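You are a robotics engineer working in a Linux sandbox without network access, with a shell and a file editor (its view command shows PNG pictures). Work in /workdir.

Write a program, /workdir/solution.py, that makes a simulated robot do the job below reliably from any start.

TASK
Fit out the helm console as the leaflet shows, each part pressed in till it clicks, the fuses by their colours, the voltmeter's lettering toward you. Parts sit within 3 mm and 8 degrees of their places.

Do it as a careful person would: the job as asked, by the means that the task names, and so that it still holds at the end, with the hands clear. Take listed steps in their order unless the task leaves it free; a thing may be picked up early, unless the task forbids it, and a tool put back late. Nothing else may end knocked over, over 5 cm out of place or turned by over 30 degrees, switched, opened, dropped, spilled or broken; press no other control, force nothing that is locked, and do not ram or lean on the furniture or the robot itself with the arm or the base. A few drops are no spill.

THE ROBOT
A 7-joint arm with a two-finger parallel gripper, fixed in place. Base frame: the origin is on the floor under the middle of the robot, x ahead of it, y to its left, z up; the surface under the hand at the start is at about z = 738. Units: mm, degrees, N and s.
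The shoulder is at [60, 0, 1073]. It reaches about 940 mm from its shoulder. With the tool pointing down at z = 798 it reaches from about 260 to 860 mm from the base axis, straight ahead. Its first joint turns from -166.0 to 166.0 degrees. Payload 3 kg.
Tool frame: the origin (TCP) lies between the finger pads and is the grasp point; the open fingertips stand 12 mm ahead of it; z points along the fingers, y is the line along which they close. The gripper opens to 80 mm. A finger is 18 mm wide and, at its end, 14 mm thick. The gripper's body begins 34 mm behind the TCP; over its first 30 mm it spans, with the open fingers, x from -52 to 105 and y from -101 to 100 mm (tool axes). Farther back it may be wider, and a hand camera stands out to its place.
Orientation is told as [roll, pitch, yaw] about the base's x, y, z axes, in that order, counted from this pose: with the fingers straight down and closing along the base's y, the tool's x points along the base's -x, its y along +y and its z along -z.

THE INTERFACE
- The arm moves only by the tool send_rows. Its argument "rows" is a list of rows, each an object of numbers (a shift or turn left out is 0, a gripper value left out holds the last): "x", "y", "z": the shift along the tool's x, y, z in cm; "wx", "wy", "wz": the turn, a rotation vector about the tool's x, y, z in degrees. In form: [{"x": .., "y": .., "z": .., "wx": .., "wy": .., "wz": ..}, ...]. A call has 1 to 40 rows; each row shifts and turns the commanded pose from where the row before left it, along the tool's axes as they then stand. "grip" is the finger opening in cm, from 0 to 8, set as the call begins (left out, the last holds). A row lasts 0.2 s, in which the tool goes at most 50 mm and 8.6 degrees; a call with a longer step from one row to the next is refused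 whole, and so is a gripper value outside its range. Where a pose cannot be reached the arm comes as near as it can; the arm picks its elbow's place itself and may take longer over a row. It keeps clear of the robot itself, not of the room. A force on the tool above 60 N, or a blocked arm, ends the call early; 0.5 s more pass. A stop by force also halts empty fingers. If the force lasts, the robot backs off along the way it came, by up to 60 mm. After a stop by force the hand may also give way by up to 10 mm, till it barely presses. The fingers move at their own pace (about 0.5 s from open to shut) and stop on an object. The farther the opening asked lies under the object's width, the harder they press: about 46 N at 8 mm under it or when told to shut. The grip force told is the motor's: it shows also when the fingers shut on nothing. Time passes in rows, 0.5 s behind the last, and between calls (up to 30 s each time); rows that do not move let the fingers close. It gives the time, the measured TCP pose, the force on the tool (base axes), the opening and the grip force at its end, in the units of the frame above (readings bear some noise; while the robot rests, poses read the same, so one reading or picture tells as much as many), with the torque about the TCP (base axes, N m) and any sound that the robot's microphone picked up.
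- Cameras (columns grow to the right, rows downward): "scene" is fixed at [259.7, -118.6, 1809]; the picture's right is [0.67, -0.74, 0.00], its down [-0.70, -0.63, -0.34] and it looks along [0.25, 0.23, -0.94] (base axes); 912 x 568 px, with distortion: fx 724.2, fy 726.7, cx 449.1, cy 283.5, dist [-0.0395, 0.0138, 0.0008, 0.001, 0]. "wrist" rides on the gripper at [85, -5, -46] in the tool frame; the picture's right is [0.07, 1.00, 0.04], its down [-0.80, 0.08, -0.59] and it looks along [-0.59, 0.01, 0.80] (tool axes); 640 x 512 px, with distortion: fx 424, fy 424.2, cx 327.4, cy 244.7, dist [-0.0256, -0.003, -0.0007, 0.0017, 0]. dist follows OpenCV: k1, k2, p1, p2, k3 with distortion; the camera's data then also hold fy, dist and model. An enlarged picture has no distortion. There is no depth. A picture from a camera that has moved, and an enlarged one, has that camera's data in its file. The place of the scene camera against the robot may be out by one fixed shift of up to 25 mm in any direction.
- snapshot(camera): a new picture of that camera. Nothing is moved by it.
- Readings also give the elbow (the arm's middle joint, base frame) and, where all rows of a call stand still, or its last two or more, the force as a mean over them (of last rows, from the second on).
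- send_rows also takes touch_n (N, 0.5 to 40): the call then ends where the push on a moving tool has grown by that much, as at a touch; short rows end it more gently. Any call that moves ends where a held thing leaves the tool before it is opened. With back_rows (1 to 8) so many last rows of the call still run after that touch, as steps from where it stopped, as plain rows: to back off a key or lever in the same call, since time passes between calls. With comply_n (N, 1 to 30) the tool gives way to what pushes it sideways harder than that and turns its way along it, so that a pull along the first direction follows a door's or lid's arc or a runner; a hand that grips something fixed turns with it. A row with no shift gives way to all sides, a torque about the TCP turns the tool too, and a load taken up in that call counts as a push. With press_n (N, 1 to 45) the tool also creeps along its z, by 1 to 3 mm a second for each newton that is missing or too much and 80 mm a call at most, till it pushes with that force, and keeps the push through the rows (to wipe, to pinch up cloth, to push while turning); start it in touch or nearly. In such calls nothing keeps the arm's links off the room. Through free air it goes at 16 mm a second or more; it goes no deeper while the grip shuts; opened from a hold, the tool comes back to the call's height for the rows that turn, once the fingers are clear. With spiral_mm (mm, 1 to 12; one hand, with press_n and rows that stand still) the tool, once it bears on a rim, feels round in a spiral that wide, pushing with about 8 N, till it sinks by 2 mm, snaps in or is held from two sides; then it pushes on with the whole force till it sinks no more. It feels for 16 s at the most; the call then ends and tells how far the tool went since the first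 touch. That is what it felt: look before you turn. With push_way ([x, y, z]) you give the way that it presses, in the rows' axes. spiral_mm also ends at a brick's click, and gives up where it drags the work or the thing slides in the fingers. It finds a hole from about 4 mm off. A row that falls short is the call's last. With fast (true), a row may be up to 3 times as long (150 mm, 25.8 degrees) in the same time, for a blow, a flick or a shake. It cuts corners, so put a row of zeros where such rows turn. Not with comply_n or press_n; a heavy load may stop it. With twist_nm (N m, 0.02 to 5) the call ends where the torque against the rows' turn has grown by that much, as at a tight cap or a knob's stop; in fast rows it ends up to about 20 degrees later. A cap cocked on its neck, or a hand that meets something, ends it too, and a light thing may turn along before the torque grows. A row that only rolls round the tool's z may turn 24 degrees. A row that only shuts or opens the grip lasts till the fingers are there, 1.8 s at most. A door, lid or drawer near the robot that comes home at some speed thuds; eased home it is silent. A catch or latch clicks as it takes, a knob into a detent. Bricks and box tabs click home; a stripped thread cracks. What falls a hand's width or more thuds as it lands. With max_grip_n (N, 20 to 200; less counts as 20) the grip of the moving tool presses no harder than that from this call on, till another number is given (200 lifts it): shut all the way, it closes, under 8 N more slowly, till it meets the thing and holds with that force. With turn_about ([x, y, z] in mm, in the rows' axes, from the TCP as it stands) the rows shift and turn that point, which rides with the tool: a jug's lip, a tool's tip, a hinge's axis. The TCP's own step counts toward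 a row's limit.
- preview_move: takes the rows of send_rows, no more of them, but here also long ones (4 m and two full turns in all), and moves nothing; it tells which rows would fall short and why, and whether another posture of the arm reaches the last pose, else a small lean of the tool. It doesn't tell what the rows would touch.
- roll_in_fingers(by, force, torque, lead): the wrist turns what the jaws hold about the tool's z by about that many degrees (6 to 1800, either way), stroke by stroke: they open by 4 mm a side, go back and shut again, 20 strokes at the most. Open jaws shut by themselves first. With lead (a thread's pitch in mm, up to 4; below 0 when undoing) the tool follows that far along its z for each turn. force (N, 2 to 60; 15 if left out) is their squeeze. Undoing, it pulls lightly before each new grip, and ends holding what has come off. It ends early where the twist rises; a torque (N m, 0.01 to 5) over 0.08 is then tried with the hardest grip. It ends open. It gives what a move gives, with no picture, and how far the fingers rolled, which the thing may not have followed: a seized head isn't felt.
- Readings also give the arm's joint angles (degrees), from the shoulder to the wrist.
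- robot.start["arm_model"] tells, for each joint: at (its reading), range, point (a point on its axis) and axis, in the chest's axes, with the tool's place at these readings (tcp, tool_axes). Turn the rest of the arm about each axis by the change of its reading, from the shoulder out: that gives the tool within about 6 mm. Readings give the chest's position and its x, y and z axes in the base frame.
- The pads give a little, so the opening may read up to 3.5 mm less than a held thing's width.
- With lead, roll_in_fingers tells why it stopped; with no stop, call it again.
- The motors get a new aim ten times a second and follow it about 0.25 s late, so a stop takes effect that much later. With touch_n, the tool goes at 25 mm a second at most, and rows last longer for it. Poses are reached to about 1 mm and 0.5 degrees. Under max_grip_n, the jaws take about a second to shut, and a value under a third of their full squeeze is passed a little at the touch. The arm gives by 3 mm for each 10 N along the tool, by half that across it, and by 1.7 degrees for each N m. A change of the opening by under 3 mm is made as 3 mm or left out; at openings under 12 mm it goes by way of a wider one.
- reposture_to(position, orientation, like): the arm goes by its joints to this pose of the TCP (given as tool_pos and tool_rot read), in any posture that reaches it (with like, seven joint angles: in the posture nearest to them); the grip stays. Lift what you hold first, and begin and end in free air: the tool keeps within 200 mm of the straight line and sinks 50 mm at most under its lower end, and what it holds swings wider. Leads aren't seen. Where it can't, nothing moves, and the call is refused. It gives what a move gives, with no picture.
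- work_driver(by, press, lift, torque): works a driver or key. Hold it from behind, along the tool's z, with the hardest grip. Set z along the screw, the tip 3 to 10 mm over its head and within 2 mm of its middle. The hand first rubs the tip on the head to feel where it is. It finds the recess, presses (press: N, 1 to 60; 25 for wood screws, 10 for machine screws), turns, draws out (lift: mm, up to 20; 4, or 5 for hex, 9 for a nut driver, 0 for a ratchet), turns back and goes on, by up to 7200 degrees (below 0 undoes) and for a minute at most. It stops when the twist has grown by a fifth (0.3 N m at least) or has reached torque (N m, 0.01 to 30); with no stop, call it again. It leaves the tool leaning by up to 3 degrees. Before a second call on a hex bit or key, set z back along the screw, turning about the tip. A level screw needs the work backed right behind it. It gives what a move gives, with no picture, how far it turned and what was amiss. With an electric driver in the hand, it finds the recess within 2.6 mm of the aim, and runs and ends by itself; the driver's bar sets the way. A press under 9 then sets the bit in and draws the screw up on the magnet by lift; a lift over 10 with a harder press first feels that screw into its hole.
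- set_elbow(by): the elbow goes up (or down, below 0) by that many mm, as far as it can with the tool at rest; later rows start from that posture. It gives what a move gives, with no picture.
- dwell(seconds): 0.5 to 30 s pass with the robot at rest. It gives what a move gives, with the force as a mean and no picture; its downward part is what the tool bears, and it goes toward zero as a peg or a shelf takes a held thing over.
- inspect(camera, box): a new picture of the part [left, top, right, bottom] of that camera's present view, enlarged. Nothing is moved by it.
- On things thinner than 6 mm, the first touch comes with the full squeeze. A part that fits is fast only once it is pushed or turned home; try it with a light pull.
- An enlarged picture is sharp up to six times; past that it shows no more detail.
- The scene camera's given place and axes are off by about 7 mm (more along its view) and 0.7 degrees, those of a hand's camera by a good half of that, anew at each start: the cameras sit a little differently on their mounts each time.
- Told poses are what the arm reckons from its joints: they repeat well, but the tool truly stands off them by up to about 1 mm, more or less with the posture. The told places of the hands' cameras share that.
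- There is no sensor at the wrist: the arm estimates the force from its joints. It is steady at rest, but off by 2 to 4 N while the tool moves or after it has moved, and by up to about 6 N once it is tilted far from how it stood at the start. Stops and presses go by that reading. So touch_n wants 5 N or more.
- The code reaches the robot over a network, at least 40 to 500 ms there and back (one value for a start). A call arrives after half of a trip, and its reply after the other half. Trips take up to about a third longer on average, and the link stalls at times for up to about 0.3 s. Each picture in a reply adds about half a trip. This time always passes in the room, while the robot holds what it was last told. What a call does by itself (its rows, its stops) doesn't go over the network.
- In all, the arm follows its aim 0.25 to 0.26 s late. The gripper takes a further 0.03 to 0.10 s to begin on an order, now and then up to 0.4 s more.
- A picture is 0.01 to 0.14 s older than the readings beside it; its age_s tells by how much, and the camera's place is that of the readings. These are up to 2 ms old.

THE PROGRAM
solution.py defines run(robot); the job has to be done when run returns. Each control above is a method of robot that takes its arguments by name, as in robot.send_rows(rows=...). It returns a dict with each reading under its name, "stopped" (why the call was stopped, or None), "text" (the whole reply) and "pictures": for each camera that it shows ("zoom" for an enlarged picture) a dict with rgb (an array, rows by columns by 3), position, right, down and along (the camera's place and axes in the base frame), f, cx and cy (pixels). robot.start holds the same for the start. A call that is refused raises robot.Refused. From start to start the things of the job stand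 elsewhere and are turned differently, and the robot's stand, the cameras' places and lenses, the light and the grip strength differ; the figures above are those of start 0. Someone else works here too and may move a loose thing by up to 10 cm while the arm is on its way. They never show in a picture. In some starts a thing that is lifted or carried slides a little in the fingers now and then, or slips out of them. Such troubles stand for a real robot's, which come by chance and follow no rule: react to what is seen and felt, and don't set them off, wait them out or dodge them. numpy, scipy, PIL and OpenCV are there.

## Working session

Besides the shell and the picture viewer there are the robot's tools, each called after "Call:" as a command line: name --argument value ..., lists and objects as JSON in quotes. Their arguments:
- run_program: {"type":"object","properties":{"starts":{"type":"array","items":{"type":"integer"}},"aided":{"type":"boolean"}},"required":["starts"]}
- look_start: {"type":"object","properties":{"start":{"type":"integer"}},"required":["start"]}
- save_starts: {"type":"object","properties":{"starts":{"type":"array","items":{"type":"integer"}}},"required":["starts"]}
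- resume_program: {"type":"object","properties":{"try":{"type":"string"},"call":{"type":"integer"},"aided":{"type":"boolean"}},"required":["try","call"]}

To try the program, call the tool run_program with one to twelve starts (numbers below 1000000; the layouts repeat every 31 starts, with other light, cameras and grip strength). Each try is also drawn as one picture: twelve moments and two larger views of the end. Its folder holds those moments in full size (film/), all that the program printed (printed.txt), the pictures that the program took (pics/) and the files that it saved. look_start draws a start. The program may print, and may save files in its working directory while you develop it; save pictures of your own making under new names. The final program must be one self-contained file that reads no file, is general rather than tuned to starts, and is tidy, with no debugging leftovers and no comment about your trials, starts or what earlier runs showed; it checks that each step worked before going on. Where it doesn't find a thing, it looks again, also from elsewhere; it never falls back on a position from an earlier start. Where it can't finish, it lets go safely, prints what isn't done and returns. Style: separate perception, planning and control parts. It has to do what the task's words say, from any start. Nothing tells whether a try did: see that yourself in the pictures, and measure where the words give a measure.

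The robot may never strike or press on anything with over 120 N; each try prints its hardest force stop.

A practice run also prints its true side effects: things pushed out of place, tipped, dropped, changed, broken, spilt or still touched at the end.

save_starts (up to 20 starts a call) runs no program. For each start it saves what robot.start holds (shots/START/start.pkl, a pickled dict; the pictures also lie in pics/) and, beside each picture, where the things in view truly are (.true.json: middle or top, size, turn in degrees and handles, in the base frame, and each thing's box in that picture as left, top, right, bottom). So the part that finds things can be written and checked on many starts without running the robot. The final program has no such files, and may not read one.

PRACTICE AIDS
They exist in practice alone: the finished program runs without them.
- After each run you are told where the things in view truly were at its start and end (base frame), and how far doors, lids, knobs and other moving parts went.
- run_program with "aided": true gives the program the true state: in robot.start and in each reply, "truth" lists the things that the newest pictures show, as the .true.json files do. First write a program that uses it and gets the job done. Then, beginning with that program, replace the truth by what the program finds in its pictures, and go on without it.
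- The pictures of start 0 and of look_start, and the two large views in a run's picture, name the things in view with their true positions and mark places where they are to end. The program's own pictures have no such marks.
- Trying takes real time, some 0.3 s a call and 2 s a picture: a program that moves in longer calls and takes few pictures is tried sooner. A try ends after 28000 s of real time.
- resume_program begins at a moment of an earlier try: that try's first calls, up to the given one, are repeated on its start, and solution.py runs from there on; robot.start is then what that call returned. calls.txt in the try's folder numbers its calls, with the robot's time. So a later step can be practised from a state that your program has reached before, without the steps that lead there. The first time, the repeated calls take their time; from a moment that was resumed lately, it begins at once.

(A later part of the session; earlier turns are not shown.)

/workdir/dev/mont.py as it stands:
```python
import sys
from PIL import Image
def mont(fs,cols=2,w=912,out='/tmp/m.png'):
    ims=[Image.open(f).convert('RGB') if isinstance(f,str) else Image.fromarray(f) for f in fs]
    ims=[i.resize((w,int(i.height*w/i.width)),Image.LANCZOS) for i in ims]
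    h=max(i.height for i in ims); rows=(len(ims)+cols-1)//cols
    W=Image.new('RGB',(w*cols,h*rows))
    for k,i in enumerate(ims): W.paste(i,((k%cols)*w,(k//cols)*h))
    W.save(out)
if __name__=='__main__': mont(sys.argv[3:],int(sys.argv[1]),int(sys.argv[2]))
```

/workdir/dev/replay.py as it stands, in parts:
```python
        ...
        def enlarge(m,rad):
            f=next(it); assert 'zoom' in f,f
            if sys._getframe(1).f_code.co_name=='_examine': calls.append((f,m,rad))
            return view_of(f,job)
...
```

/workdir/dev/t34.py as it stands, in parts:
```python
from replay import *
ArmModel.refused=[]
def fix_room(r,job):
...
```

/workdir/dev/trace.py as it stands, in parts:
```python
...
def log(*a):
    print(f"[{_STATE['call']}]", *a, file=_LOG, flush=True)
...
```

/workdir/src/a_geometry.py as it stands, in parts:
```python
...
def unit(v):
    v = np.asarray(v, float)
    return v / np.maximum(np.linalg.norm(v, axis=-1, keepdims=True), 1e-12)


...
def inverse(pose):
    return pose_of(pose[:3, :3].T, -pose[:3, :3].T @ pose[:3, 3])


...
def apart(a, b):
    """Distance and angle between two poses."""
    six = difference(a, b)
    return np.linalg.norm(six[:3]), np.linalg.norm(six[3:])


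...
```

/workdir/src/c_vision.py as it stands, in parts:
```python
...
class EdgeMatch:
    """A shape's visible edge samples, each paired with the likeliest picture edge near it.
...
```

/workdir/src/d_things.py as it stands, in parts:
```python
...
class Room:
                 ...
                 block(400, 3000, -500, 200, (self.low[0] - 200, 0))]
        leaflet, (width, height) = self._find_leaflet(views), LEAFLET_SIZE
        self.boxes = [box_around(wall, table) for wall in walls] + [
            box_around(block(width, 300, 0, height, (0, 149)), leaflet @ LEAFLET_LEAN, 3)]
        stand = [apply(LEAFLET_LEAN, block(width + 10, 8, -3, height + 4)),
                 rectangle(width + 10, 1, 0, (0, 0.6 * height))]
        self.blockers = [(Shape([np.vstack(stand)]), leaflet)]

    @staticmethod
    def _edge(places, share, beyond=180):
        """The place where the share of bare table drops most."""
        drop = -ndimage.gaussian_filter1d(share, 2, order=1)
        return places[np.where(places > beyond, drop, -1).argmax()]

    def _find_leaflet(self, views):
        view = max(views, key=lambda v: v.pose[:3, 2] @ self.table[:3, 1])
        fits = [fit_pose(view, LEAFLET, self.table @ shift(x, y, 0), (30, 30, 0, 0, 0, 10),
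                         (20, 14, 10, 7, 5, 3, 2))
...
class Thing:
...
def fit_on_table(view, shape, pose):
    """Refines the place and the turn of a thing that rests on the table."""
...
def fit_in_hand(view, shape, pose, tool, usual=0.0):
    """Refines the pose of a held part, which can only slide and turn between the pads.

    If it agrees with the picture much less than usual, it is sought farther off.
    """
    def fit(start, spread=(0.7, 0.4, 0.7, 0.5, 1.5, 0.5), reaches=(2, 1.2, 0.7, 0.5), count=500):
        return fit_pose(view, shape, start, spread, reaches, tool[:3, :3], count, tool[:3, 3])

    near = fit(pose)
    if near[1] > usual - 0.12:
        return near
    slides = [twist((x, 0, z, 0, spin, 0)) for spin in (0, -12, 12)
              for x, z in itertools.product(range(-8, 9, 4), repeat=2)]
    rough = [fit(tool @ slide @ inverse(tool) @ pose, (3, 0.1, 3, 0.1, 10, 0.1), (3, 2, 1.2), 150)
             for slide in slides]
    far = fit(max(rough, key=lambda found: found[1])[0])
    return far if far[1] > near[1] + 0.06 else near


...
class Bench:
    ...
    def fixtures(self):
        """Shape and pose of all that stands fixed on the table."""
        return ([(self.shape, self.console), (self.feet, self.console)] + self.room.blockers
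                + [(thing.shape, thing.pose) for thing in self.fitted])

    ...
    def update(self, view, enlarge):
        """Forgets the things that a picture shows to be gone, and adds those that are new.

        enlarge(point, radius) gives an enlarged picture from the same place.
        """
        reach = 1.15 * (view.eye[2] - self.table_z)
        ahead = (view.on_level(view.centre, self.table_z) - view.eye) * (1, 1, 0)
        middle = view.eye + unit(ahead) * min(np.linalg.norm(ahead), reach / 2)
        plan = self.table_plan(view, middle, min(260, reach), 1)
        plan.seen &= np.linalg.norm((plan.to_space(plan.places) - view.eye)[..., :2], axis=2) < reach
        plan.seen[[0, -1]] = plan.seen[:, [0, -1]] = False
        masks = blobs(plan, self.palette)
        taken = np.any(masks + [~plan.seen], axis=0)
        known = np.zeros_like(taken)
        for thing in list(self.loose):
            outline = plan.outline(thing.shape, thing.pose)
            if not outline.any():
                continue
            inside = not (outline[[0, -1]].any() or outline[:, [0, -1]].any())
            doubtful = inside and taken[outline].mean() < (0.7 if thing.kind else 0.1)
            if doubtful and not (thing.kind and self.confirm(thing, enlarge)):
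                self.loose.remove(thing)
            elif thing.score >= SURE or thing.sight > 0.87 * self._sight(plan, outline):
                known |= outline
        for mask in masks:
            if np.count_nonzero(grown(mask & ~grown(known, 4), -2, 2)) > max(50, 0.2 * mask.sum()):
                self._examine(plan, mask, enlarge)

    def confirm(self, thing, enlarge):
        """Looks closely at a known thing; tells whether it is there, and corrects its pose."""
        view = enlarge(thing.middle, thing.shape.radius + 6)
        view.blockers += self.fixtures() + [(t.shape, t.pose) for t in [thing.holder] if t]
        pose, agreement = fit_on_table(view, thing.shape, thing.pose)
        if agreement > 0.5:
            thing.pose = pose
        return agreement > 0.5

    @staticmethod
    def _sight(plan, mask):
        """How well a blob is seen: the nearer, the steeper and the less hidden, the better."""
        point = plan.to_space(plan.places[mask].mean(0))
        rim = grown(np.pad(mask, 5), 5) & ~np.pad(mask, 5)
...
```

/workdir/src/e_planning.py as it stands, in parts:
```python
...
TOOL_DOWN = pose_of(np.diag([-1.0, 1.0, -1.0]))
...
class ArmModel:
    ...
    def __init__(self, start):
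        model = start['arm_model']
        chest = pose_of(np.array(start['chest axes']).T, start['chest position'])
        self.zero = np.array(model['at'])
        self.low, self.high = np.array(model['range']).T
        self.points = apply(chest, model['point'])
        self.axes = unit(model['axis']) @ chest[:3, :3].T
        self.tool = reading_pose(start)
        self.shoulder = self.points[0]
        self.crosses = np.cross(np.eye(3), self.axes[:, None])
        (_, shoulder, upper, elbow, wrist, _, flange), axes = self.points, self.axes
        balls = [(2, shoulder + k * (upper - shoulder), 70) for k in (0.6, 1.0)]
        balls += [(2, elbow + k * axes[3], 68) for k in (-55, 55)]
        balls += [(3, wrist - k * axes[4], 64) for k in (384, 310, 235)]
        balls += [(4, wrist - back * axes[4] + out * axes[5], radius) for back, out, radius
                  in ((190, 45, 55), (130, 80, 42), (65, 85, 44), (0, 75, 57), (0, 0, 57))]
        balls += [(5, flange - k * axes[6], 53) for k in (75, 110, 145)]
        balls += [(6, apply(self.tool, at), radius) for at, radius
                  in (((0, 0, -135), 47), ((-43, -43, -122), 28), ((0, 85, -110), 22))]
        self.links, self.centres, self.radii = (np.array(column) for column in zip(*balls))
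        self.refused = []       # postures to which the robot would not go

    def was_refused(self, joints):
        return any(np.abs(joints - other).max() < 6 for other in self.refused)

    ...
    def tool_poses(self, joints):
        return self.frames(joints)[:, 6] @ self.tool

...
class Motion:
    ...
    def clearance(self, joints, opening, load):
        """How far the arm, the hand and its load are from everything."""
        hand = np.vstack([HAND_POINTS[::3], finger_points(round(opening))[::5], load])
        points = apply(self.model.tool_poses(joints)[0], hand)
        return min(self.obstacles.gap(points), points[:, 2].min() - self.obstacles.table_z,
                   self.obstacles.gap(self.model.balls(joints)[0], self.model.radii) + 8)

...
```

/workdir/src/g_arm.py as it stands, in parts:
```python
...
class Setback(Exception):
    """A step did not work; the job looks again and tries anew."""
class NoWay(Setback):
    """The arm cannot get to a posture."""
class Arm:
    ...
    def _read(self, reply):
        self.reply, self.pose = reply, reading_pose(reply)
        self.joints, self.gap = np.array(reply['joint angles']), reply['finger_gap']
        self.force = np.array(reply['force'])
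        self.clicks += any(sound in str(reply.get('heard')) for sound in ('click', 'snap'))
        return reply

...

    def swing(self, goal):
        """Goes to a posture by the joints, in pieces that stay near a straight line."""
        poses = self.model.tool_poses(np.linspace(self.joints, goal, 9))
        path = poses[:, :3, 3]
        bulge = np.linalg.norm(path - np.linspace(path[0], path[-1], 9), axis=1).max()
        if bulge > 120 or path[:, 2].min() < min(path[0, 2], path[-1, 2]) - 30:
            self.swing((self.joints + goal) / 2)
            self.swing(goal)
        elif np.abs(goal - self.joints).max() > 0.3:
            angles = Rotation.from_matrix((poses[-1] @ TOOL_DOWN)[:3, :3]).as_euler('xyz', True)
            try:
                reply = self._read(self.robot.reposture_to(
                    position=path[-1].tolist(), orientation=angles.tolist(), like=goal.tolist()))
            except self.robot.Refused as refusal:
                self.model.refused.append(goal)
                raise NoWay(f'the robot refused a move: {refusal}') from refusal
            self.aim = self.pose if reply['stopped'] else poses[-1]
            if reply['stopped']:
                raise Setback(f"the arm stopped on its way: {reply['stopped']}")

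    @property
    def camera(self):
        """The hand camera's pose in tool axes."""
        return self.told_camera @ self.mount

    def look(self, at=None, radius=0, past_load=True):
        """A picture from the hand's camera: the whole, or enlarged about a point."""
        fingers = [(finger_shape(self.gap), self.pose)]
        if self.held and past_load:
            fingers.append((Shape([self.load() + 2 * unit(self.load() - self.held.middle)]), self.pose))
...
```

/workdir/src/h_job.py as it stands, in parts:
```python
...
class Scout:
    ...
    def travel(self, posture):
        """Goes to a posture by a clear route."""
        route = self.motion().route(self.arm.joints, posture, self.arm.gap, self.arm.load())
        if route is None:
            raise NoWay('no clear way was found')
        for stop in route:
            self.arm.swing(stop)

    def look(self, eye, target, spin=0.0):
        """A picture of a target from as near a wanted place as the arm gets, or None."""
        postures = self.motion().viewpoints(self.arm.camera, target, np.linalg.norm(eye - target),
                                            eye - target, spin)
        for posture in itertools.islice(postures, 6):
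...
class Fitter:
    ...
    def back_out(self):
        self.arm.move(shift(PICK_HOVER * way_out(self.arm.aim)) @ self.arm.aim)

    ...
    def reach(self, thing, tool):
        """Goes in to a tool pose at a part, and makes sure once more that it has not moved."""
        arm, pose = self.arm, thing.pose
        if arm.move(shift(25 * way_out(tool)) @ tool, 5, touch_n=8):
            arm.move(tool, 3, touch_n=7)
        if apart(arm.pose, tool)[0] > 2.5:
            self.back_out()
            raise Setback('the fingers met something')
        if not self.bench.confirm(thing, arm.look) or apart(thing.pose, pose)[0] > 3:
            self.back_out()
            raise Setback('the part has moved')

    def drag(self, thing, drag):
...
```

View /tmp/m.png

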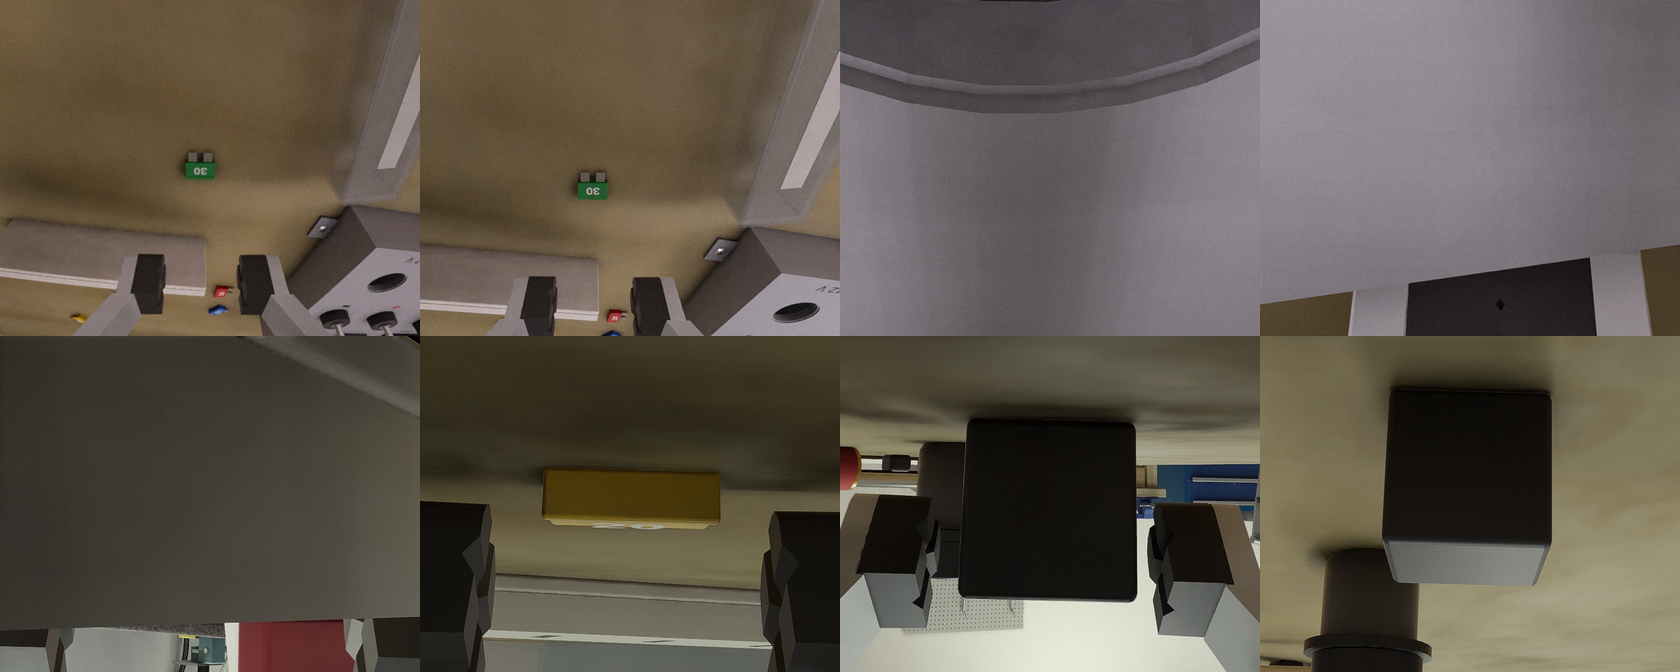

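```bash
cd /workdir && python3 - <<'E'
p='src/d_things.py'; s=open(p).read()
a=s.index("    def confirm(self"); b=s.index("    @staticmethod\n    def _sight")
s=s[:a]+'''    def confirm(self, thing, enlarge):
        """Looks closely at a known thing and corrects its pose; false if it is seen to be gone."""
        view = enlarge(thing.middle, thing.shape.radius + 6)
        view.blockers += self.fixtures() + [(other.shape, other.pose) for other in self.loose
                                            if other.kind and other is not thing]
        if EdgeMatch(view, thing.shape, thing.pose, 1, 100).share_shown < 0.35:
            return True
        pose, agreement = fit_on_table(view, thing.shape, thing.pose)
        if agreement > 0.5:
            thing.pose = pose
        return agreement > 0.5

'''+s[b:]
s=s.replace('''            doubtful = inside and taken[outline].mean() < (0.7 if thing.kind else 0.1)
''','''            opaque = thing.kind and thing.colour != 'clear'
            doubtful = inside and taken[outline].mean() < (0.7 if opaque else 0.15)
''')
s=s.replace('''    near = fit(pose)
    if near[1] > usual - 0.12:
        return near
''','''    def merit(found):
        distance, angle = apart(tool, found[0] @ inverse(pose) @ tool)
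        return found[1] - 0.008 * (distance + angle)

    near = fit(pose)
    if near[1] > usual - 0.15:
        return near
''').replace('''    far = fit(max(rough, key=lambda found: found[1])[0])
    return far if far[1] > near[1] + 0.06 else near
''','''    far = fit(max(rough, key=merit)[0])
    return far if merit(far) > merit(near) + 0.08 else near
''')
open(p,'w').write(s)

p='src/h_job.py'; s=open(p).read()
s=s.replace('''        if not self.bench.confirm(thing, arm.look) or apart(thing.pose, pose)[0] > 3:
            self.back_out()
            raise Setback('the part has moved')
''','''        sight_line = unit(seen - (arm.pose @ arm.camera)[:3, 3])
        if (not self.bench.confirm(thing, arm.look)
                or np.linalg.norm(np.cross(thing.middle - seen, sight_line)) > 3):
            self.back_out()
            raise Setback('the part has moved')
''').replace("        arm, pose = self.arm, thing.pose\n","        arm, seen = self.arm, thing.middle\n")
open(p,'w').write(s)

p='src/g_arm.py'; s=open(p).read()
a=s.index("    def swing("); b=s.index("    @property\n    def camera")
s=s[:a]+'''    def swing(self, goal):
        """Goes to a posture by the joints; a way that the robot refuses is taken in halves."""
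        span = np.abs(goal - self.joints).max()
        if span < 0.3 or self._reposture(goal):
            return
        if span < 10:
            raise NoWay('the robot refused a move')
        self.swing((self.joints + goal) / 2)
        self.swing(goal)

    def _reposture(self, goal):
        poses = self.model.tool_poses(np.linspace(self.joints, goal, 9))
        path = poses[:, :3, 3]
        bulge = np.linalg.norm(path - np.linspace(path[0], path[-1], 9), axis=1).max()
        if bulge > 120 or path[:, 2].min() < min(path[0, 2], path[-1, 2]) - 30:
            return False
        angles = Rotation.from_matrix((poses[-1] @ TOOL_DOWN)[:3, :3]).as_euler('xyz', True)
        try:
            stopped = self._read(self.robot.reposture_to(
                position=path[-1].tolist(), orientation=angles.tolist(), like=goal.tolist()))['stopped']
        except self.robot.Refused:
            return False
        self.aim = self.pose if stopped else poses[-1]
        if stopped:
            raise Setback(f'the arm stopped on its way: {stopped}')
        return True

'''+s[b:]
open(p,'w').write(s)
p='src/h_job.py'; s=open(p).read()
s=s.replace('''        if route is None:
            raise NoWay('no clear way was found')
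        for stop in route:
            self.arm.swing(stop)
''','''        try:
            if route is None:
                raise NoWay('no clear way was found')
            for stop in route:
                self.arm.swing(stop)
        except NoWay:
            self.arm.model.barred.append(posture)
            raise
''')
open(p,'w').write(s)
p='src/e_planning.py'; s=open(p).read()
s=s.replace("self.refused = []       # postures to which the robot would not go","self.barred = []        # postures to which no way was found").replace("was_refused","is_barred").replace("in self.refused","in self.barred")
s=s.replace('''        return not self.model.is_barred(end) and all(
            self.clearance(joints, opening, load) >= needed for joints in steps[1:])''','''        return all(self.clearance(joints, opening, load) >= needed for joints in steps[1:])''')
open(p,'w').write(s)
E
sed -i 's/ArmModel.refused=/ArmModel.barred=/' dev/t34.py
cat > dev/sm <<'E'
#!/bin/bash
# sm run : setbacks and oddities
for d in /workdir/runs/$1*; do echo "== $(basename $d) $(grep -c 'SEAT.*True' $d/log.txt) $(tail -1 $d/log.txt|cut -c1-22) takes $(grep -c 'BEGIN take' $d/log.txt) drags $(grep -c 'BEGIN drag' $d/log.txt) press $(grep -c 'BEGIN press' $d/log.txt) scans $(grep -c SCAN $d/log.txt)"; awk '/PLAN/{p=$3" "$4} /SETBACK/{print "  "p": "$0} /INHAND/{ if($NF<0.55) print "  "p": "$0; else {s=$0; sub(/.*origin \[/,"",s); sub(/\].*/,"",s); split(s,v," "); if(v[1]^2+v[2]^2+v[3]^2>5) print "  "p": "$0}}' $d/log.txt | sed 's/  */ /g; s/SETBACK //' | cut -c1-110; done
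E
chmod +x dev/sm; dev/sm 023 | grep -v refused | grep -v moved; python3 dev/build.py abcdefgh dev/trace.py
```

```text
== 023_start155 11 [1031] cpu 177.4533613 takes 25 drags 4 press 7 scans 104
 green fuse: [164] there is no room for the hand
 red fuse: [488] INHAND [ 0. -0.1 0.2 0. 0.7 -0. ] origin [-0.2 0.1 -0.1] 0.31
 black boot: [765] INHAND [ 0.9 0.1 1.8 -0. -22.7 0. ] origin [-5.2 1. -0.4] 0.78
 black boot: [807] it did not click
 black boot: [954] the part is not as it was seen
== 023_start156 17 [978] cpu 169.55620177 takes 34 drags 2 press 6 scans 14
 clear cover: [410] the part is not as it was seen
 red boot: [741] INHAND [-0.4 -0.1 -0.1 0. -0.1 0. ] origin [0.2 0.4 0.1] 0.53
 black boot: [766] INHAND [-0.7 -0.2 -0.2 0. -0.1 0. ] origin [-0.5 0.6 0.2] 0.54
 black rocker: [855] INHAND [ 4.2 0.2 -2.7 -0.3 -0.5 0.2] origin [-0.3 -0.4 4.9] 0.92
```

Call:
run_program --starts '[157,158,159,160,161,162]'

```text
start 157: the program ran to its end; ended at 1782 s after 928 calls; force stops 0; side effects: none; picture: runs/025_start157/film.png
truly, at the start (base frame, mm): lamp rocker middle [325.0, 828.0, 761.0], turned -163.0 degrees; lamp rocker middle [176.0, 618.0, 761.0], turned -84.0 degrees; lamp rocker middle [18.0, 600.0, 761.0], turned -91.0 degrees; horn rocker middle [331.0, 718.0, 761.0], turned -171.0 degrees; voltmeter middle [120.0, 531.0, 763.0], turned 24.0 degrees; power outlet barrel middle [256.0, 687.0, 769.0], turned -166.0 degrees; main switch grip middle [290.0, 343.0, 765.0], turned -133.0 degrees; cube relay middle [174.0, 402.0, 763.0], turned -71.0 degrees; cube relay middle [217.0, 567.0, 763.0], turned 108.0 degrees; terminal boot middle [327.0, 225.0, 759.0], turned 173.0 degrees; terminal boot middle [399.0, 201.0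, 759.0], turned 93.0 degrees; blade fuse middle [443.0, 234.0, 751.0], turned -45.0 degrees; blade fuse middle [609.0, 357.0, 751.0], turned 14.0 degrees; blade fuse middle [609.0, 90.0, 751.0], turned -78.0 degrees; blade fuse middle [527.0, 288.0, 751.0], turned 0.0 degrees; blade fuse middle [570.0, 151.0, 751.0], turned 149.0 degrees
truly, at the end (base frame, mm): lamp rocker middle [368.0, 402.0, 786.0], turned 142.0 degrees; lamp rocker middle [330.0, 432.0, 786.0], turned 142.0 degrees; lamp rocker middle [292.0, 462.0, 786.0], turned 142.0 degrees; horn rocker middle [406.0, 372.0, 786.0], turned -38.0 degrees; voltmeter middle [342.0, 503.0, 787.0], turned -38.0 degrees; power outlet barrel middle [459.0, 330.0, 784.0], turned 156.0 degrees; main switch grip middle [403.0, 448.0, 809.0], turned 142.0 degrees; cube relay middle [503.0, 455.0, 811.0], turned -38.0 degrees; cube relay middle [546.0, 421.0, 811.0], turned -38.0 degrees; terminal boot middle [464.0, 407.0, 810.0], turned -138.0 degrees; terminal boot middle [507.0, 373.0, 810.0], turned 58.0 degrees; blade fuse middle [433.0, 510.0, 806.0], turned 142.0 degrees; blade fuse middle [394.0, 542.0, 806.0], turned -38.0 degrees; blade fuse middle [414.0, 526.0, 806.0], turned -38.0 degrees; blade fuse middle [374.0, 557.0, 806.0], turned -39.0 degrees; blade fuse middle [453.0, 495.0, 807.0], turned -38.0 degrees
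red fuse: there is no room for the hand
black rocker: the part is not as it was seen
All parts have clicked home.

start 158: the program ran to its end; ended at 1101 s after 760 calls; force stops 0; side effects: none; picture: runs/025_start158/film.png
truly, at the start (base frame, mm): lamp rocker middle [689.0, 454.0, 743.0], turned -47.0 degrees; lamp rocker middle [381.0, 273.0, 743.0], turned -98.0 degrees; lamp rocker middle [638.0, 329.0, 743.0], turned -122.0 degrees; horn rocker middle [332.0, 455.0, 743.0], turned -176.0 degrees; voltmeter middle [416.0, -222.0, 746.0], turned 132.0 degrees; power outlet barrel middle [627.0, 191.0, 751.0], turned -149.0 degrees; main switch grip middle [589.0, 489.0, 747.0], turned 82.0 degrees; cube relay middle [479.0, 365.0, 745.0], turned 90.0 degrees; cube relay middle [396.0, 357.0, 745.0], turned 13.0 degrees; terminal boot middle [534.0, 391.0, 741.0], turned 104.0 degrees; terminal boot middle [446.0, -115.0, 741.0], turned 78.0 degrees; blade fuse middle [317.0, -215.0, 734.0], turned -78.0 degrees; blade fuse middle [492.0, -101.0, 734.0], turned -146.0 degrees; blade fuse middle [568.0, -282.0, 734.0], turned 77.0 degrees; blade fuse middle [496.0, -201.0, 746.0], turned 88.0 degrees; blade fuse middle [360.0, -233.0, 734.0], turned 118.0 degrees
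truly, at the end (base frame, mm): lamp rocker middle [444.0, 127.0, 766.0], turned -88.0 degrees; lamp rocker middle [443.0, 171.0, 766.0], turned -88.0 degrees; lamp rocker middle [446.0, 82.0, 766.0], turned -88.0 degrees; horn rocker middle [448.0, 37.0, 766.0], turned -88.0 degrees; voltmeter middle [501.0, 161.0, 767.0], turned -88.0 degrees; power outlet barrel middle [450.0, -25.0, 765.0], turned -26.0 degrees; main switch grip middle [499.0, 85.0, 788.0], turned -88.0 degrees; cube relay middle [564.0, 19.0, 789.0], turned -88.0 degrees; cube relay middle [566.0, -31.0, 789.0], turned -88.0 degrees; terminal boot middle [507.0, 17.0, 789.0], turned 16.0 degrees; terminal boot middle [509.0, -34.0, 789.0], turned -159.0 degrees; blade fuse middle [559.0, 171.0, 785.0], turned -88.0 degrees; blade fuse middle [559.0, 147.0, 785.0], turned -88.0 degrees; blade fuse middle [560.0, 124.0, 785.0], turned -88.0 degrees; blade fuse middle [561.0, 101.0, 785.0], turned -88.0 degrees; blade fuse middle [562.0, 77.0, 786.0], turned -88.0 degrees
truly, parts that move: white box inner wall turns from 90 (shut) to 0 (open) degrees: -0 at the start, -0 to -0 on the way, -0 at the end
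black rocker: the part has moved
black rocker: the part is not as it was seen
All parts have clicked home.

start 159: the program ran to its end; ended at 1766 s after 938 calls; force stops 0; side effects: none; picture: runs/025_start159/film.png
truly, at the start (base frame, mm): lamp rocker middle [489.0, 198.0, 754.0], turned -140.0 degrees; lamp rocker middle [517.0, 426.0, 754.0], turned -96.0 degrees; lamp rocker middle [602.0, 372.0, 754.0], turned -133.0 degrees; horn rocker middle [877.0, 339.0, 754.0], turned -123.0 degrees; voltmeter middle [709.0, -352.0, 757.0], turned 85.0 degrees; power outlet barrel middle [764.0, 247.0, 762.0], turned -39.0 degrees; main switch grip middle [452.0, 470.0, 758.0], turned 78.0 degrees; cube relay middle [461.0, 268.0, 756.0], turned 155.0 degrees; cube relay middle [532.0, -133.0, 756.0], turned -23.0 degrees; terminal boot middle [667.0, 386.0, 752.0], turned 175.0 degrees; terminal boot middle [767.0, 399.0, 752.0], turned -140.0 degrees; blade fuse middle [753.0, -280.0, 744.0], turned 101.0 degrees; blade fuse middle [717.0, -159.0, 744.0], turned 7.0 degrees; blade fuse middle [519.0, -186.0, 744.0], turned 95.0 degrees; blade fuse middle [786.0, -165.0, 744.0], turned 134.0 degrees; blade fuse middle [810.0, -217.0, 744.0], turned 170.0 degrees
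truly, at the end (base frame, mm): lamp rocker middle [572.0, 76.0, 778.0], turned 91.0 degrees; lamp rocker middle [571.0, 122.0, 778.0], turned 91.0 degrees; lamp rocker middle [570.0, 168.0, 778.0], turned 91.0 degrees; horn rocker middle [573.0, 29.0, 778.0], turned -89.0 degrees; voltmeter middle [631.0, 156.0, 779.0], turned -89.0 degrees; power outlet barrel middle [574.0, -35.0, 776.0], turned 144.0 degrees; main switch grip middle [627.0, 78.0, 800.0], turned -89.0 degrees; cube relay middle [694.0, -44.0, 802.0], turned -89.0 degrees; cube relay middle [693.0, 8.0, 802.0], turned -89.0 degrees; terminal boot middle [634.0, 7.0, 801.0], turned 79.0 degrees; terminal boot middle [635.0, -45.0, 801.0], turned 44.0 degrees; blade fuse middle [691.0, 93.0, 798.0], turned -89.0 degrees; blade fuse middle [690.0, 141.0, 797.0], turned -89.0 degrees; blade fuse middle [691.0, 117.0, 798.0], turned -89.0 degrees; blade fuse middle [690.0, 166.0, 797.0], turned -89.0 degrees; blade fuse middle [692.0, 69.0, 798.0], turned -90.0 degrees
black relay: the part is not as it was seen
red boot: the part is not as it was seen
red boot: the part is not as it was seen
red boot: the part is not as it was seen
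red boot: the part is not as it was seen
red boot: the part is not as it was seen
red boot: the part is not as it was seen
red rocker: the part is not as it was seen
All parts have clicked home.

start 160: the program ran to its end; ended at 1350 s after 845 calls; force stops 0; side effects: none; picture: runs/025_start160/film.png
truly, at the start (base frame, mm): lamp rocker middle [588.0, 415.0, 760.0], turned -128.0 degrees; lamp rocker middle [776.0, 180.0, 760.0], turned -118.0 degrees; lamp rocker middle [642.0, 312.0, 760.0], turned 119.0 degrees; horn rocker middle [804.0, -311.0, 760.0], turned 96.0 degrees; voltmeter middle [633.0, 235.0, 763.0], turned 9.0 degrees; power outlet barrel middle [491.0, 275.0, 768.0], turned 153.0 degrees; main switch grip middle [810.0, 239.0, 764.0], turned -74.0 degrees; cube relay middle [481.0, 196.0, 762.0], turned 19.0 degrees; cube relay middle [644.0, 498.0, 762.0], turned 85.0 degrees; terminal boot middle [761.0, 418.0, 759.0], turned -69.0 degrees; terminal boot middle [791.0, -203.0, 759.0], turned 11.0 degrees; blade fuse middle [718.0, -286.0, 763.0], turned 83.0 degrees; blade fuse middle [787.0, -100.0, 751.0], turned -108.0 degrees; blade fuse middle [605.0, -294.0, 751.0], turned -29.0 degrees; blade fuse middle [735.0, -140.0, 751.0], turned -28.0 degrees; blade fuse middle [525.0, -106.0, 751.0], turned -154.0 degrees
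truly, at the end (base frame, mm): lamp rocker middle [568.0, 100.0, 783.0], turned -85.0 degrees; lamp rocker middle [571.0, 57.0, 783.0], turned 95.0 degrees; lamp rocker middle [564.0, 142.0, 783.0], turned 95.0 degrees; horn rocker middle [575.0, 14.0, 783.0], turned -85.0 degrees; voltmeter middle [621.0, 135.0, 783.0], turned -85.0 degrees; power outlet barrel middle [580.0, -45.0, 781.0], turned -23.0 degrees; main switch grip middle [622.0, 62.0, 804.0], turned -85.0 degrees; cube relay middle [688.0, 2.0, 805.0], turned -85.0 degrees; cube relay middle [692.0, -46.0, 805.0], turned -85.0 degrees; terminal boot middle [633.0, -2.0, 804.0], turned -93.0 degrees; terminal boot middle [637.0, -51.0, 804.0], turned -160.0 degrees; blade fuse middle [680.0, 80.0, 801.0], turned -84.0 degrees; blade fuse middle [677.0, 125.0, 801.0], turned -84.0 degrees; blade fuse middle [679.0, 102.0, 801.0], turned -83.0 degrees; blade fuse middle [675.0, 147.0, 801.0], turned -85.0 degrees; blade fuse middle [683.0, 58.0, 802.0], turned -85.0 degrees
All parts have clicked home.

start 161: the program ran to its end; ended at 1391 s after 864 calls; force stops 0; side effects: none; picture: runs/025_start161/film.png
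truly, at the start (base frame, mm): lamp rocker middle [354.0, 743.0, 745.0], turned 153.0 degrees; lamp rocker middle [340.0, 634.0, 745.0], turned 135.0 degrees; lamp rocker middle [299.0, 327.0, 745.0], turned 43.0 degrees; horn rocker middle [505.0, 574.0, 745.0], turned -76.0 degrees; voltmeter middle [426.0, 640.0, 748.0], turned -99.0 degrees; power outlet barrel middle [408.0, 811.0, 754.0], turned -58.0 degrees; main switch grip middle [484.0, 137.0, 749.0], turned -127.0 degrees; cube relay middle [155.0, 625.0, 747.0], turned -150.0 degrees; cube relay middle [213.0, 375.0, 747.0], turned -164.0 degrees; terminal boot middle [728.0, 18.0, 743.0], turned -67.0 degrees; terminal boot middle [585.0, 476.0, 743.0], turned 87.0 degrees; blade fuse middle [731.0, 215.0, 735.0], turned -52.0 degrees; blade fuse middle [695.0, 318.0, 735.0], turned -81.0 degrees; blade fuse middle [614.0, 67.0, 735.0], turned 81.0 degrees; blade fuse middle [584.0, 235.0, 735.0], turned 92.0 degrees; blade fuse middle [557.0, 92.0, 735.0], turned -26.0 degrees
truly, at the end (base frame, mm): lamp rocker middle [432.0, 338.0, 771.0], turned 128.0 degrees; lamp rocker middle [371.0, 416.0, 771.0], turned 129.0 degrees; lamp rocker middle [402.0, 377.0, 771.0], turned 128.0 degrees; horn rocker middle [463.0, 299.0, 771.0], turned -51.0 degrees; voltmeter middle [430.0, 445.0, 772.0], turned -52.0 degrees; power outlet barrel middle [507.0, 246.0, 769.0], turned 69.0 degrees; main switch grip middle [478.0, 376.0, 795.0], turned 129.0 degrees; cube relay middle [614.0, 316.0, 796.0], turned -51.0 degrees; cube relay middle [579.0, 360.0, 796.0], turned -51.0 degrees; terminal boot middle [529.0, 321.0, 796.0], turned -144.0 degrees; terminal boot middle [564.0, 277.0, 796.0], turned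 98.0 degrees; blade fuse middle [523.0, 431.0, 792.0], turned 129.0 degrees; blade fuse middle [491.0, 471.0, 792.0], turned -52.0 degrees; blade fuse middle [507.0, 451.0, 792.0], turned 128.0 degrees; blade fuse middle [474.0, 492.0, 792.0], turned -51.0 degrees; blade fuse middle [539.0, 411.0, 792.0], turned -52.0 degrees
black relay: the part is not as it was seen
red switch grip: the part has moved
black rocker: the part has moved
All parts have clicked home.

start 162: the program ran to its end; ended at 1470 s after 861 calls; force stops 1, the hardest at 68 N; side effects: none; picture: runs/025_start162/film.png
truly, at the start (base frame, mm): lamp rocker middle [-14.0, 629.0, 747.0], turned -42.0 degrees; lamp rocker middle [363.0, 662.0, 747.0], turned -18.0 degrees; lamp rocker middle [570.0, 145.0, 747.0], turned -33.0 degrees; horn rocker middle [45.0, 815.0, 747.0], turned 73.0 degrees; voltmeter middle [184.0, 692.0, 750.0], turned 21.0 degrees; power outlet barrel middle [71.0, 731.0, 756.0], turned 61.0 degrees; main switch grip middle [284.0, 694.0, 752.0], turned -60.0 degrees; cube relay middle [162.0, 755.0, 750.0], turned -163.0 degrees; cube relay middle [190.0, 608.0, 750.0], turned 46.0 degrees; terminal boot middle [553.0, 264.0, 746.0], turned 154.0 degrees; terminal boot middle [139.0, 483.0, 746.0], turned 42.0 degrees; blade fuse middle [510.0, 227.0, 738.0], turned -91.0 degrees; blade fuse middle [300.0, 278.0, 738.0], turned -78.0 degrees; blade fuse middle [454.0, 313.0, 738.0], turned -176.0 degrees; blade fuse middle [620.0, 383.0, 738.0], turned -67.0 degrees; blade fuse middle [379.0, 188.0, 738.0], turned -135.0 degrees
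truly, at the end (base frame, mm): lamp rocker middle [225.0, 530.0, 771.0], turned 140.0 degrees; lamp rocker middle [295.0, 470.0, 771.0], turned -40.0 degrees; lamp rocker middle [260.0, 500.0, 771.0], turned -40.0 degrees; horn rocker middle [330.0, 441.0, 771.0], turned -40.0 degrees; voltmeter middle [273.0, 567.0, 772.0], turned -40.0 degrees; power outlet barrel middle [380.0, 399.0, 770.0], turned 19.0 degrees; main switch grip middle [330.0, 513.0, 794.0], turned -40.0 degrees; cube relay middle [425.0, 517.0, 795.0], turned -40.0 degrees; cube relay middle [465.0, 483.0, 795.0], turned -40.0 degrees; terminal boot middle [387.0, 472.0, 795.0], turned 82.0 degrees; terminal boot middle [427.0, 438.0, 795.0], turned -86.0 degrees; blade fuse middle [360.0, 571.0, 791.0], turned -40.0 degrees; blade fuse middle [323.0, 602.0, 792.0], turned -39.0 degrees; blade fuse middle [342.0, 587.0, 791.0], turned -40.0 degrees; blade fuse middle [305.0, 618.0, 792.0], turned -41.0 degrees; blade fuse middle [379.0, 556.0, 791.0], turned -41.0 degrees
green fuse: the part has moved
black rocker: the part has moved
All parts have clicked home.
```

```bash
cd /workdir; dev/sm 025; ls runs/025_start157 | grep -v "^dbg\|^ck"; ls runs/025_start157/film; python3 dev/mont.py 3 520 $(for d in runs/025*; do ls $d/pics/*.png | sort -t/ -k4 -n | tail -1; done); grep -h "limit at" -B6 -A2 runs/025_start162/log.txt | sed 's/  */ /g' | cut -c1-170
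```

```text
== 025_start157 17 [927] cpu 159.38270109 takes 31 drags 1 press 6 scans 12
 red fuse: [155] there is no room for the hand
 red boot: [631] INHAND [-0.1 0. -0.1 -0. -0.1 0. ] origin [0.1 0. 0.1] 0.48
 red boot: [636] INHAND [-0.1 -0. -0.1 0. -0.1 -0. ] origin [0.1 0.1 0.1] 0.39
 black boot: [653] INHAND [-0.2 0.1 -0.2 0. -0.1 -0. ] origin [0.2 0.1 0.2] 0.51
 black boot: [658] INHAND [-0.1 -0. -0.1 0. -0.1 -0. ] origin [ 0.1 -0.1 0.1] 0.41
 black rocker: [784] the part is not as it was seen
== 025_start158 17 [758] cpu 100.63517649 takes 26 drags 0 press 2 scans 10
 red fuse: [121] INHAND [ 0. 0. 0. -0. -1.5 0. ] origin [-0. 0.3 -0. ] 0.51
 black boot: [526] INHAND [ 0.2 0. 0.3 -0. -0. 0. ] origin [ 0.2 -0. -0.3] 0.44
 black rocker: [599] the part has moved
 black rocker: [638] INHAND [ 1.5 -0. 1.8 0.1 -0.3 -0.2] origin [ 0.1 -1.4 -1.8] 0.78
 black rocker: [669] the part is not as it was seen
 black outlet: [743] INHAND [-0.2 0.3 -0. 0. 0.9 0. ] origin [-0. 0.3 0. ] 0.44
== 025_start159 17 [936] cpu 223.71745357 takes 34 drags 3 press 5 scans 18
 black relay: [466] the part is not as it was seen
 red switch: [520] INHAND [ 0.2 0.4 4.1 -0.2 -0.2 -0.2] origin [ 0.1 -0.4 -4.1] 0.93
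 red boot: [574] the part is not as it was seen
 red boot: [580] the part is not as it was seen
 red boot: [587] the part is not as it was seen
 red boot: [593] the part is not as it was seen
 red boot: [599] the part is not as it was seen
 red boot: [605] the part is not as it was seen
 red boot: [617] INHAND [-0.6 -0. -0. 0. 0.2 -0. ] origin [ 0.6 -0.1 0. ] 0.54
 black boot: [640] INHAND [-0.2 -0.1 -0.1 0. 0.2 -0. ] origin [ 0.1 -0.1 0.1] 0.54
 black boot: [645] INHAND [ 0.1 -0.1 0.4 0. 0.1 -0. ] origin [ 0. 0.1 -0.4] 0.44
 black rocker: [801] INHAND [-0.1 -0. 0.6 -0.1 -1.2 -0. ] origin [-0.8 0. -0.4] 0.52
 red rocker: [833] the part is not as it was seen
== 025_start160 17 [845] cpu 118.67896160 takes 27 drags 0 press 3 scans 8
 red fuse: [120] INHAND [ 0.3 -0. 0.2 0. -1.5 -0. ] origin [ 0. 0. -0.2] 0.54
 black rocker: [713] INHAND [-0.5 0.2 -0.5 -0. -0.7 0. ] origin [-0.3 0.7 -0.2] 0.54
== 025_start161 17 [864] cpu 166.96685647 takes 29 drags 1 press 6 scans 12
 black relay: [375] the part is not as it was seen
 red switch: [483] the part has moved
 red boot: [553] INHAND [-0.6 -0. 0.3 -0. 1.2 -0. ] origin [ 0.1 -0.2 -0.2] 0.41
 red boot: [558] INHAND [ 0.1 0. 0.2 0. -0.1 -0. ] origin [ 0. -0. -0.2] 0.46
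 black boot: [577] INHAND [ 0.2 -0.1 0. 0. -0.2 0. ] origin [ 0.1 0.1 -0. ] 0.38
 black boot: [583] INHAND [-0. -0. 0.9 -0. 0.2 0. ] origin [ 0.1 0. -0.9] 0.47
 black rocker: [675] INHAND [ 2.7 0.1 -2.7 -0. 0.2 0. ] origin [-0.3 0.1 3.8] 0.87
 black rocker: [728] the part has moved
 black rocker: [746] INHAND [ 3.8 0. -3. -0.1 -0.8 0.1] origin [0.2 0. 4.8] 0.9
 red rocker: [816] INHAND [ 3.7 0. -3. -0. -0.1 0.1] origin [ 0.1 -0. 4.7] 0.86
== 025_start162 17 [861] cpu 113.46541921 takes 29 drags 0 press 2 scans 10
 green fuse: [69] the part has moved
 black relay: [442] INHAND [-0.1 -0.6 -0.4 -0.3 -0.2 -0. ] origin [0.3 0.5 0.4] 0.41
 black rocker: [691] INHAND [-0.4 -0.3 -0.6 -0.3 -0.6 0.2] origin [0.5 0.4 0.6] 0.31
 black rocker: [710] the part has moved
calls.txt
film
film.png
log.txt
pics
printed.txt
solution.py
00_0s.png
01_53s.png
02_102s.png
03_163s.png
04_257s.png
05_397s.png
06_641s.png
07_790s.png
08_976s.png
09_1205s.png
10_1486s.png
11_1782s.png
[222] send [351.6 579.4 804.6] F [-2.8 5. 14.8] gap 17.9 
[223] send [350.7 579.2 803. ] F [ 1.4 2.9 14.4] gap 17.9 
[224] send [350.5 578.8 802.9] F [-2.5 -0.6 27.3] gap 17.9 
[225] send [350.8 578.9 803. ] F [-5.4 8.2 26.1] gap 17.9 
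[226] send [350.9 578.7 803. ] F [-6.3 7.2 26.4] gap 17.9 
[227] send [351.1 578.7 802.9] F [ 2.8 -1.1 35. ] gap 17.9 
[228] send [351.5 578.9 802.7] F [-1.6 -2.2 2.3] gap 17.9 stopped in row 3: the force on the tool passed its limit at 68 N (the readings are from after the stop) 
[229] send [351.9 579. 803.7] F [-5.6 7. 6.1] gap 17.9 
[230] send {'grip': 2.46} [351.8 578.9 803.9] F [ 0.6 1.9 -0.4] gap 24.8 
```

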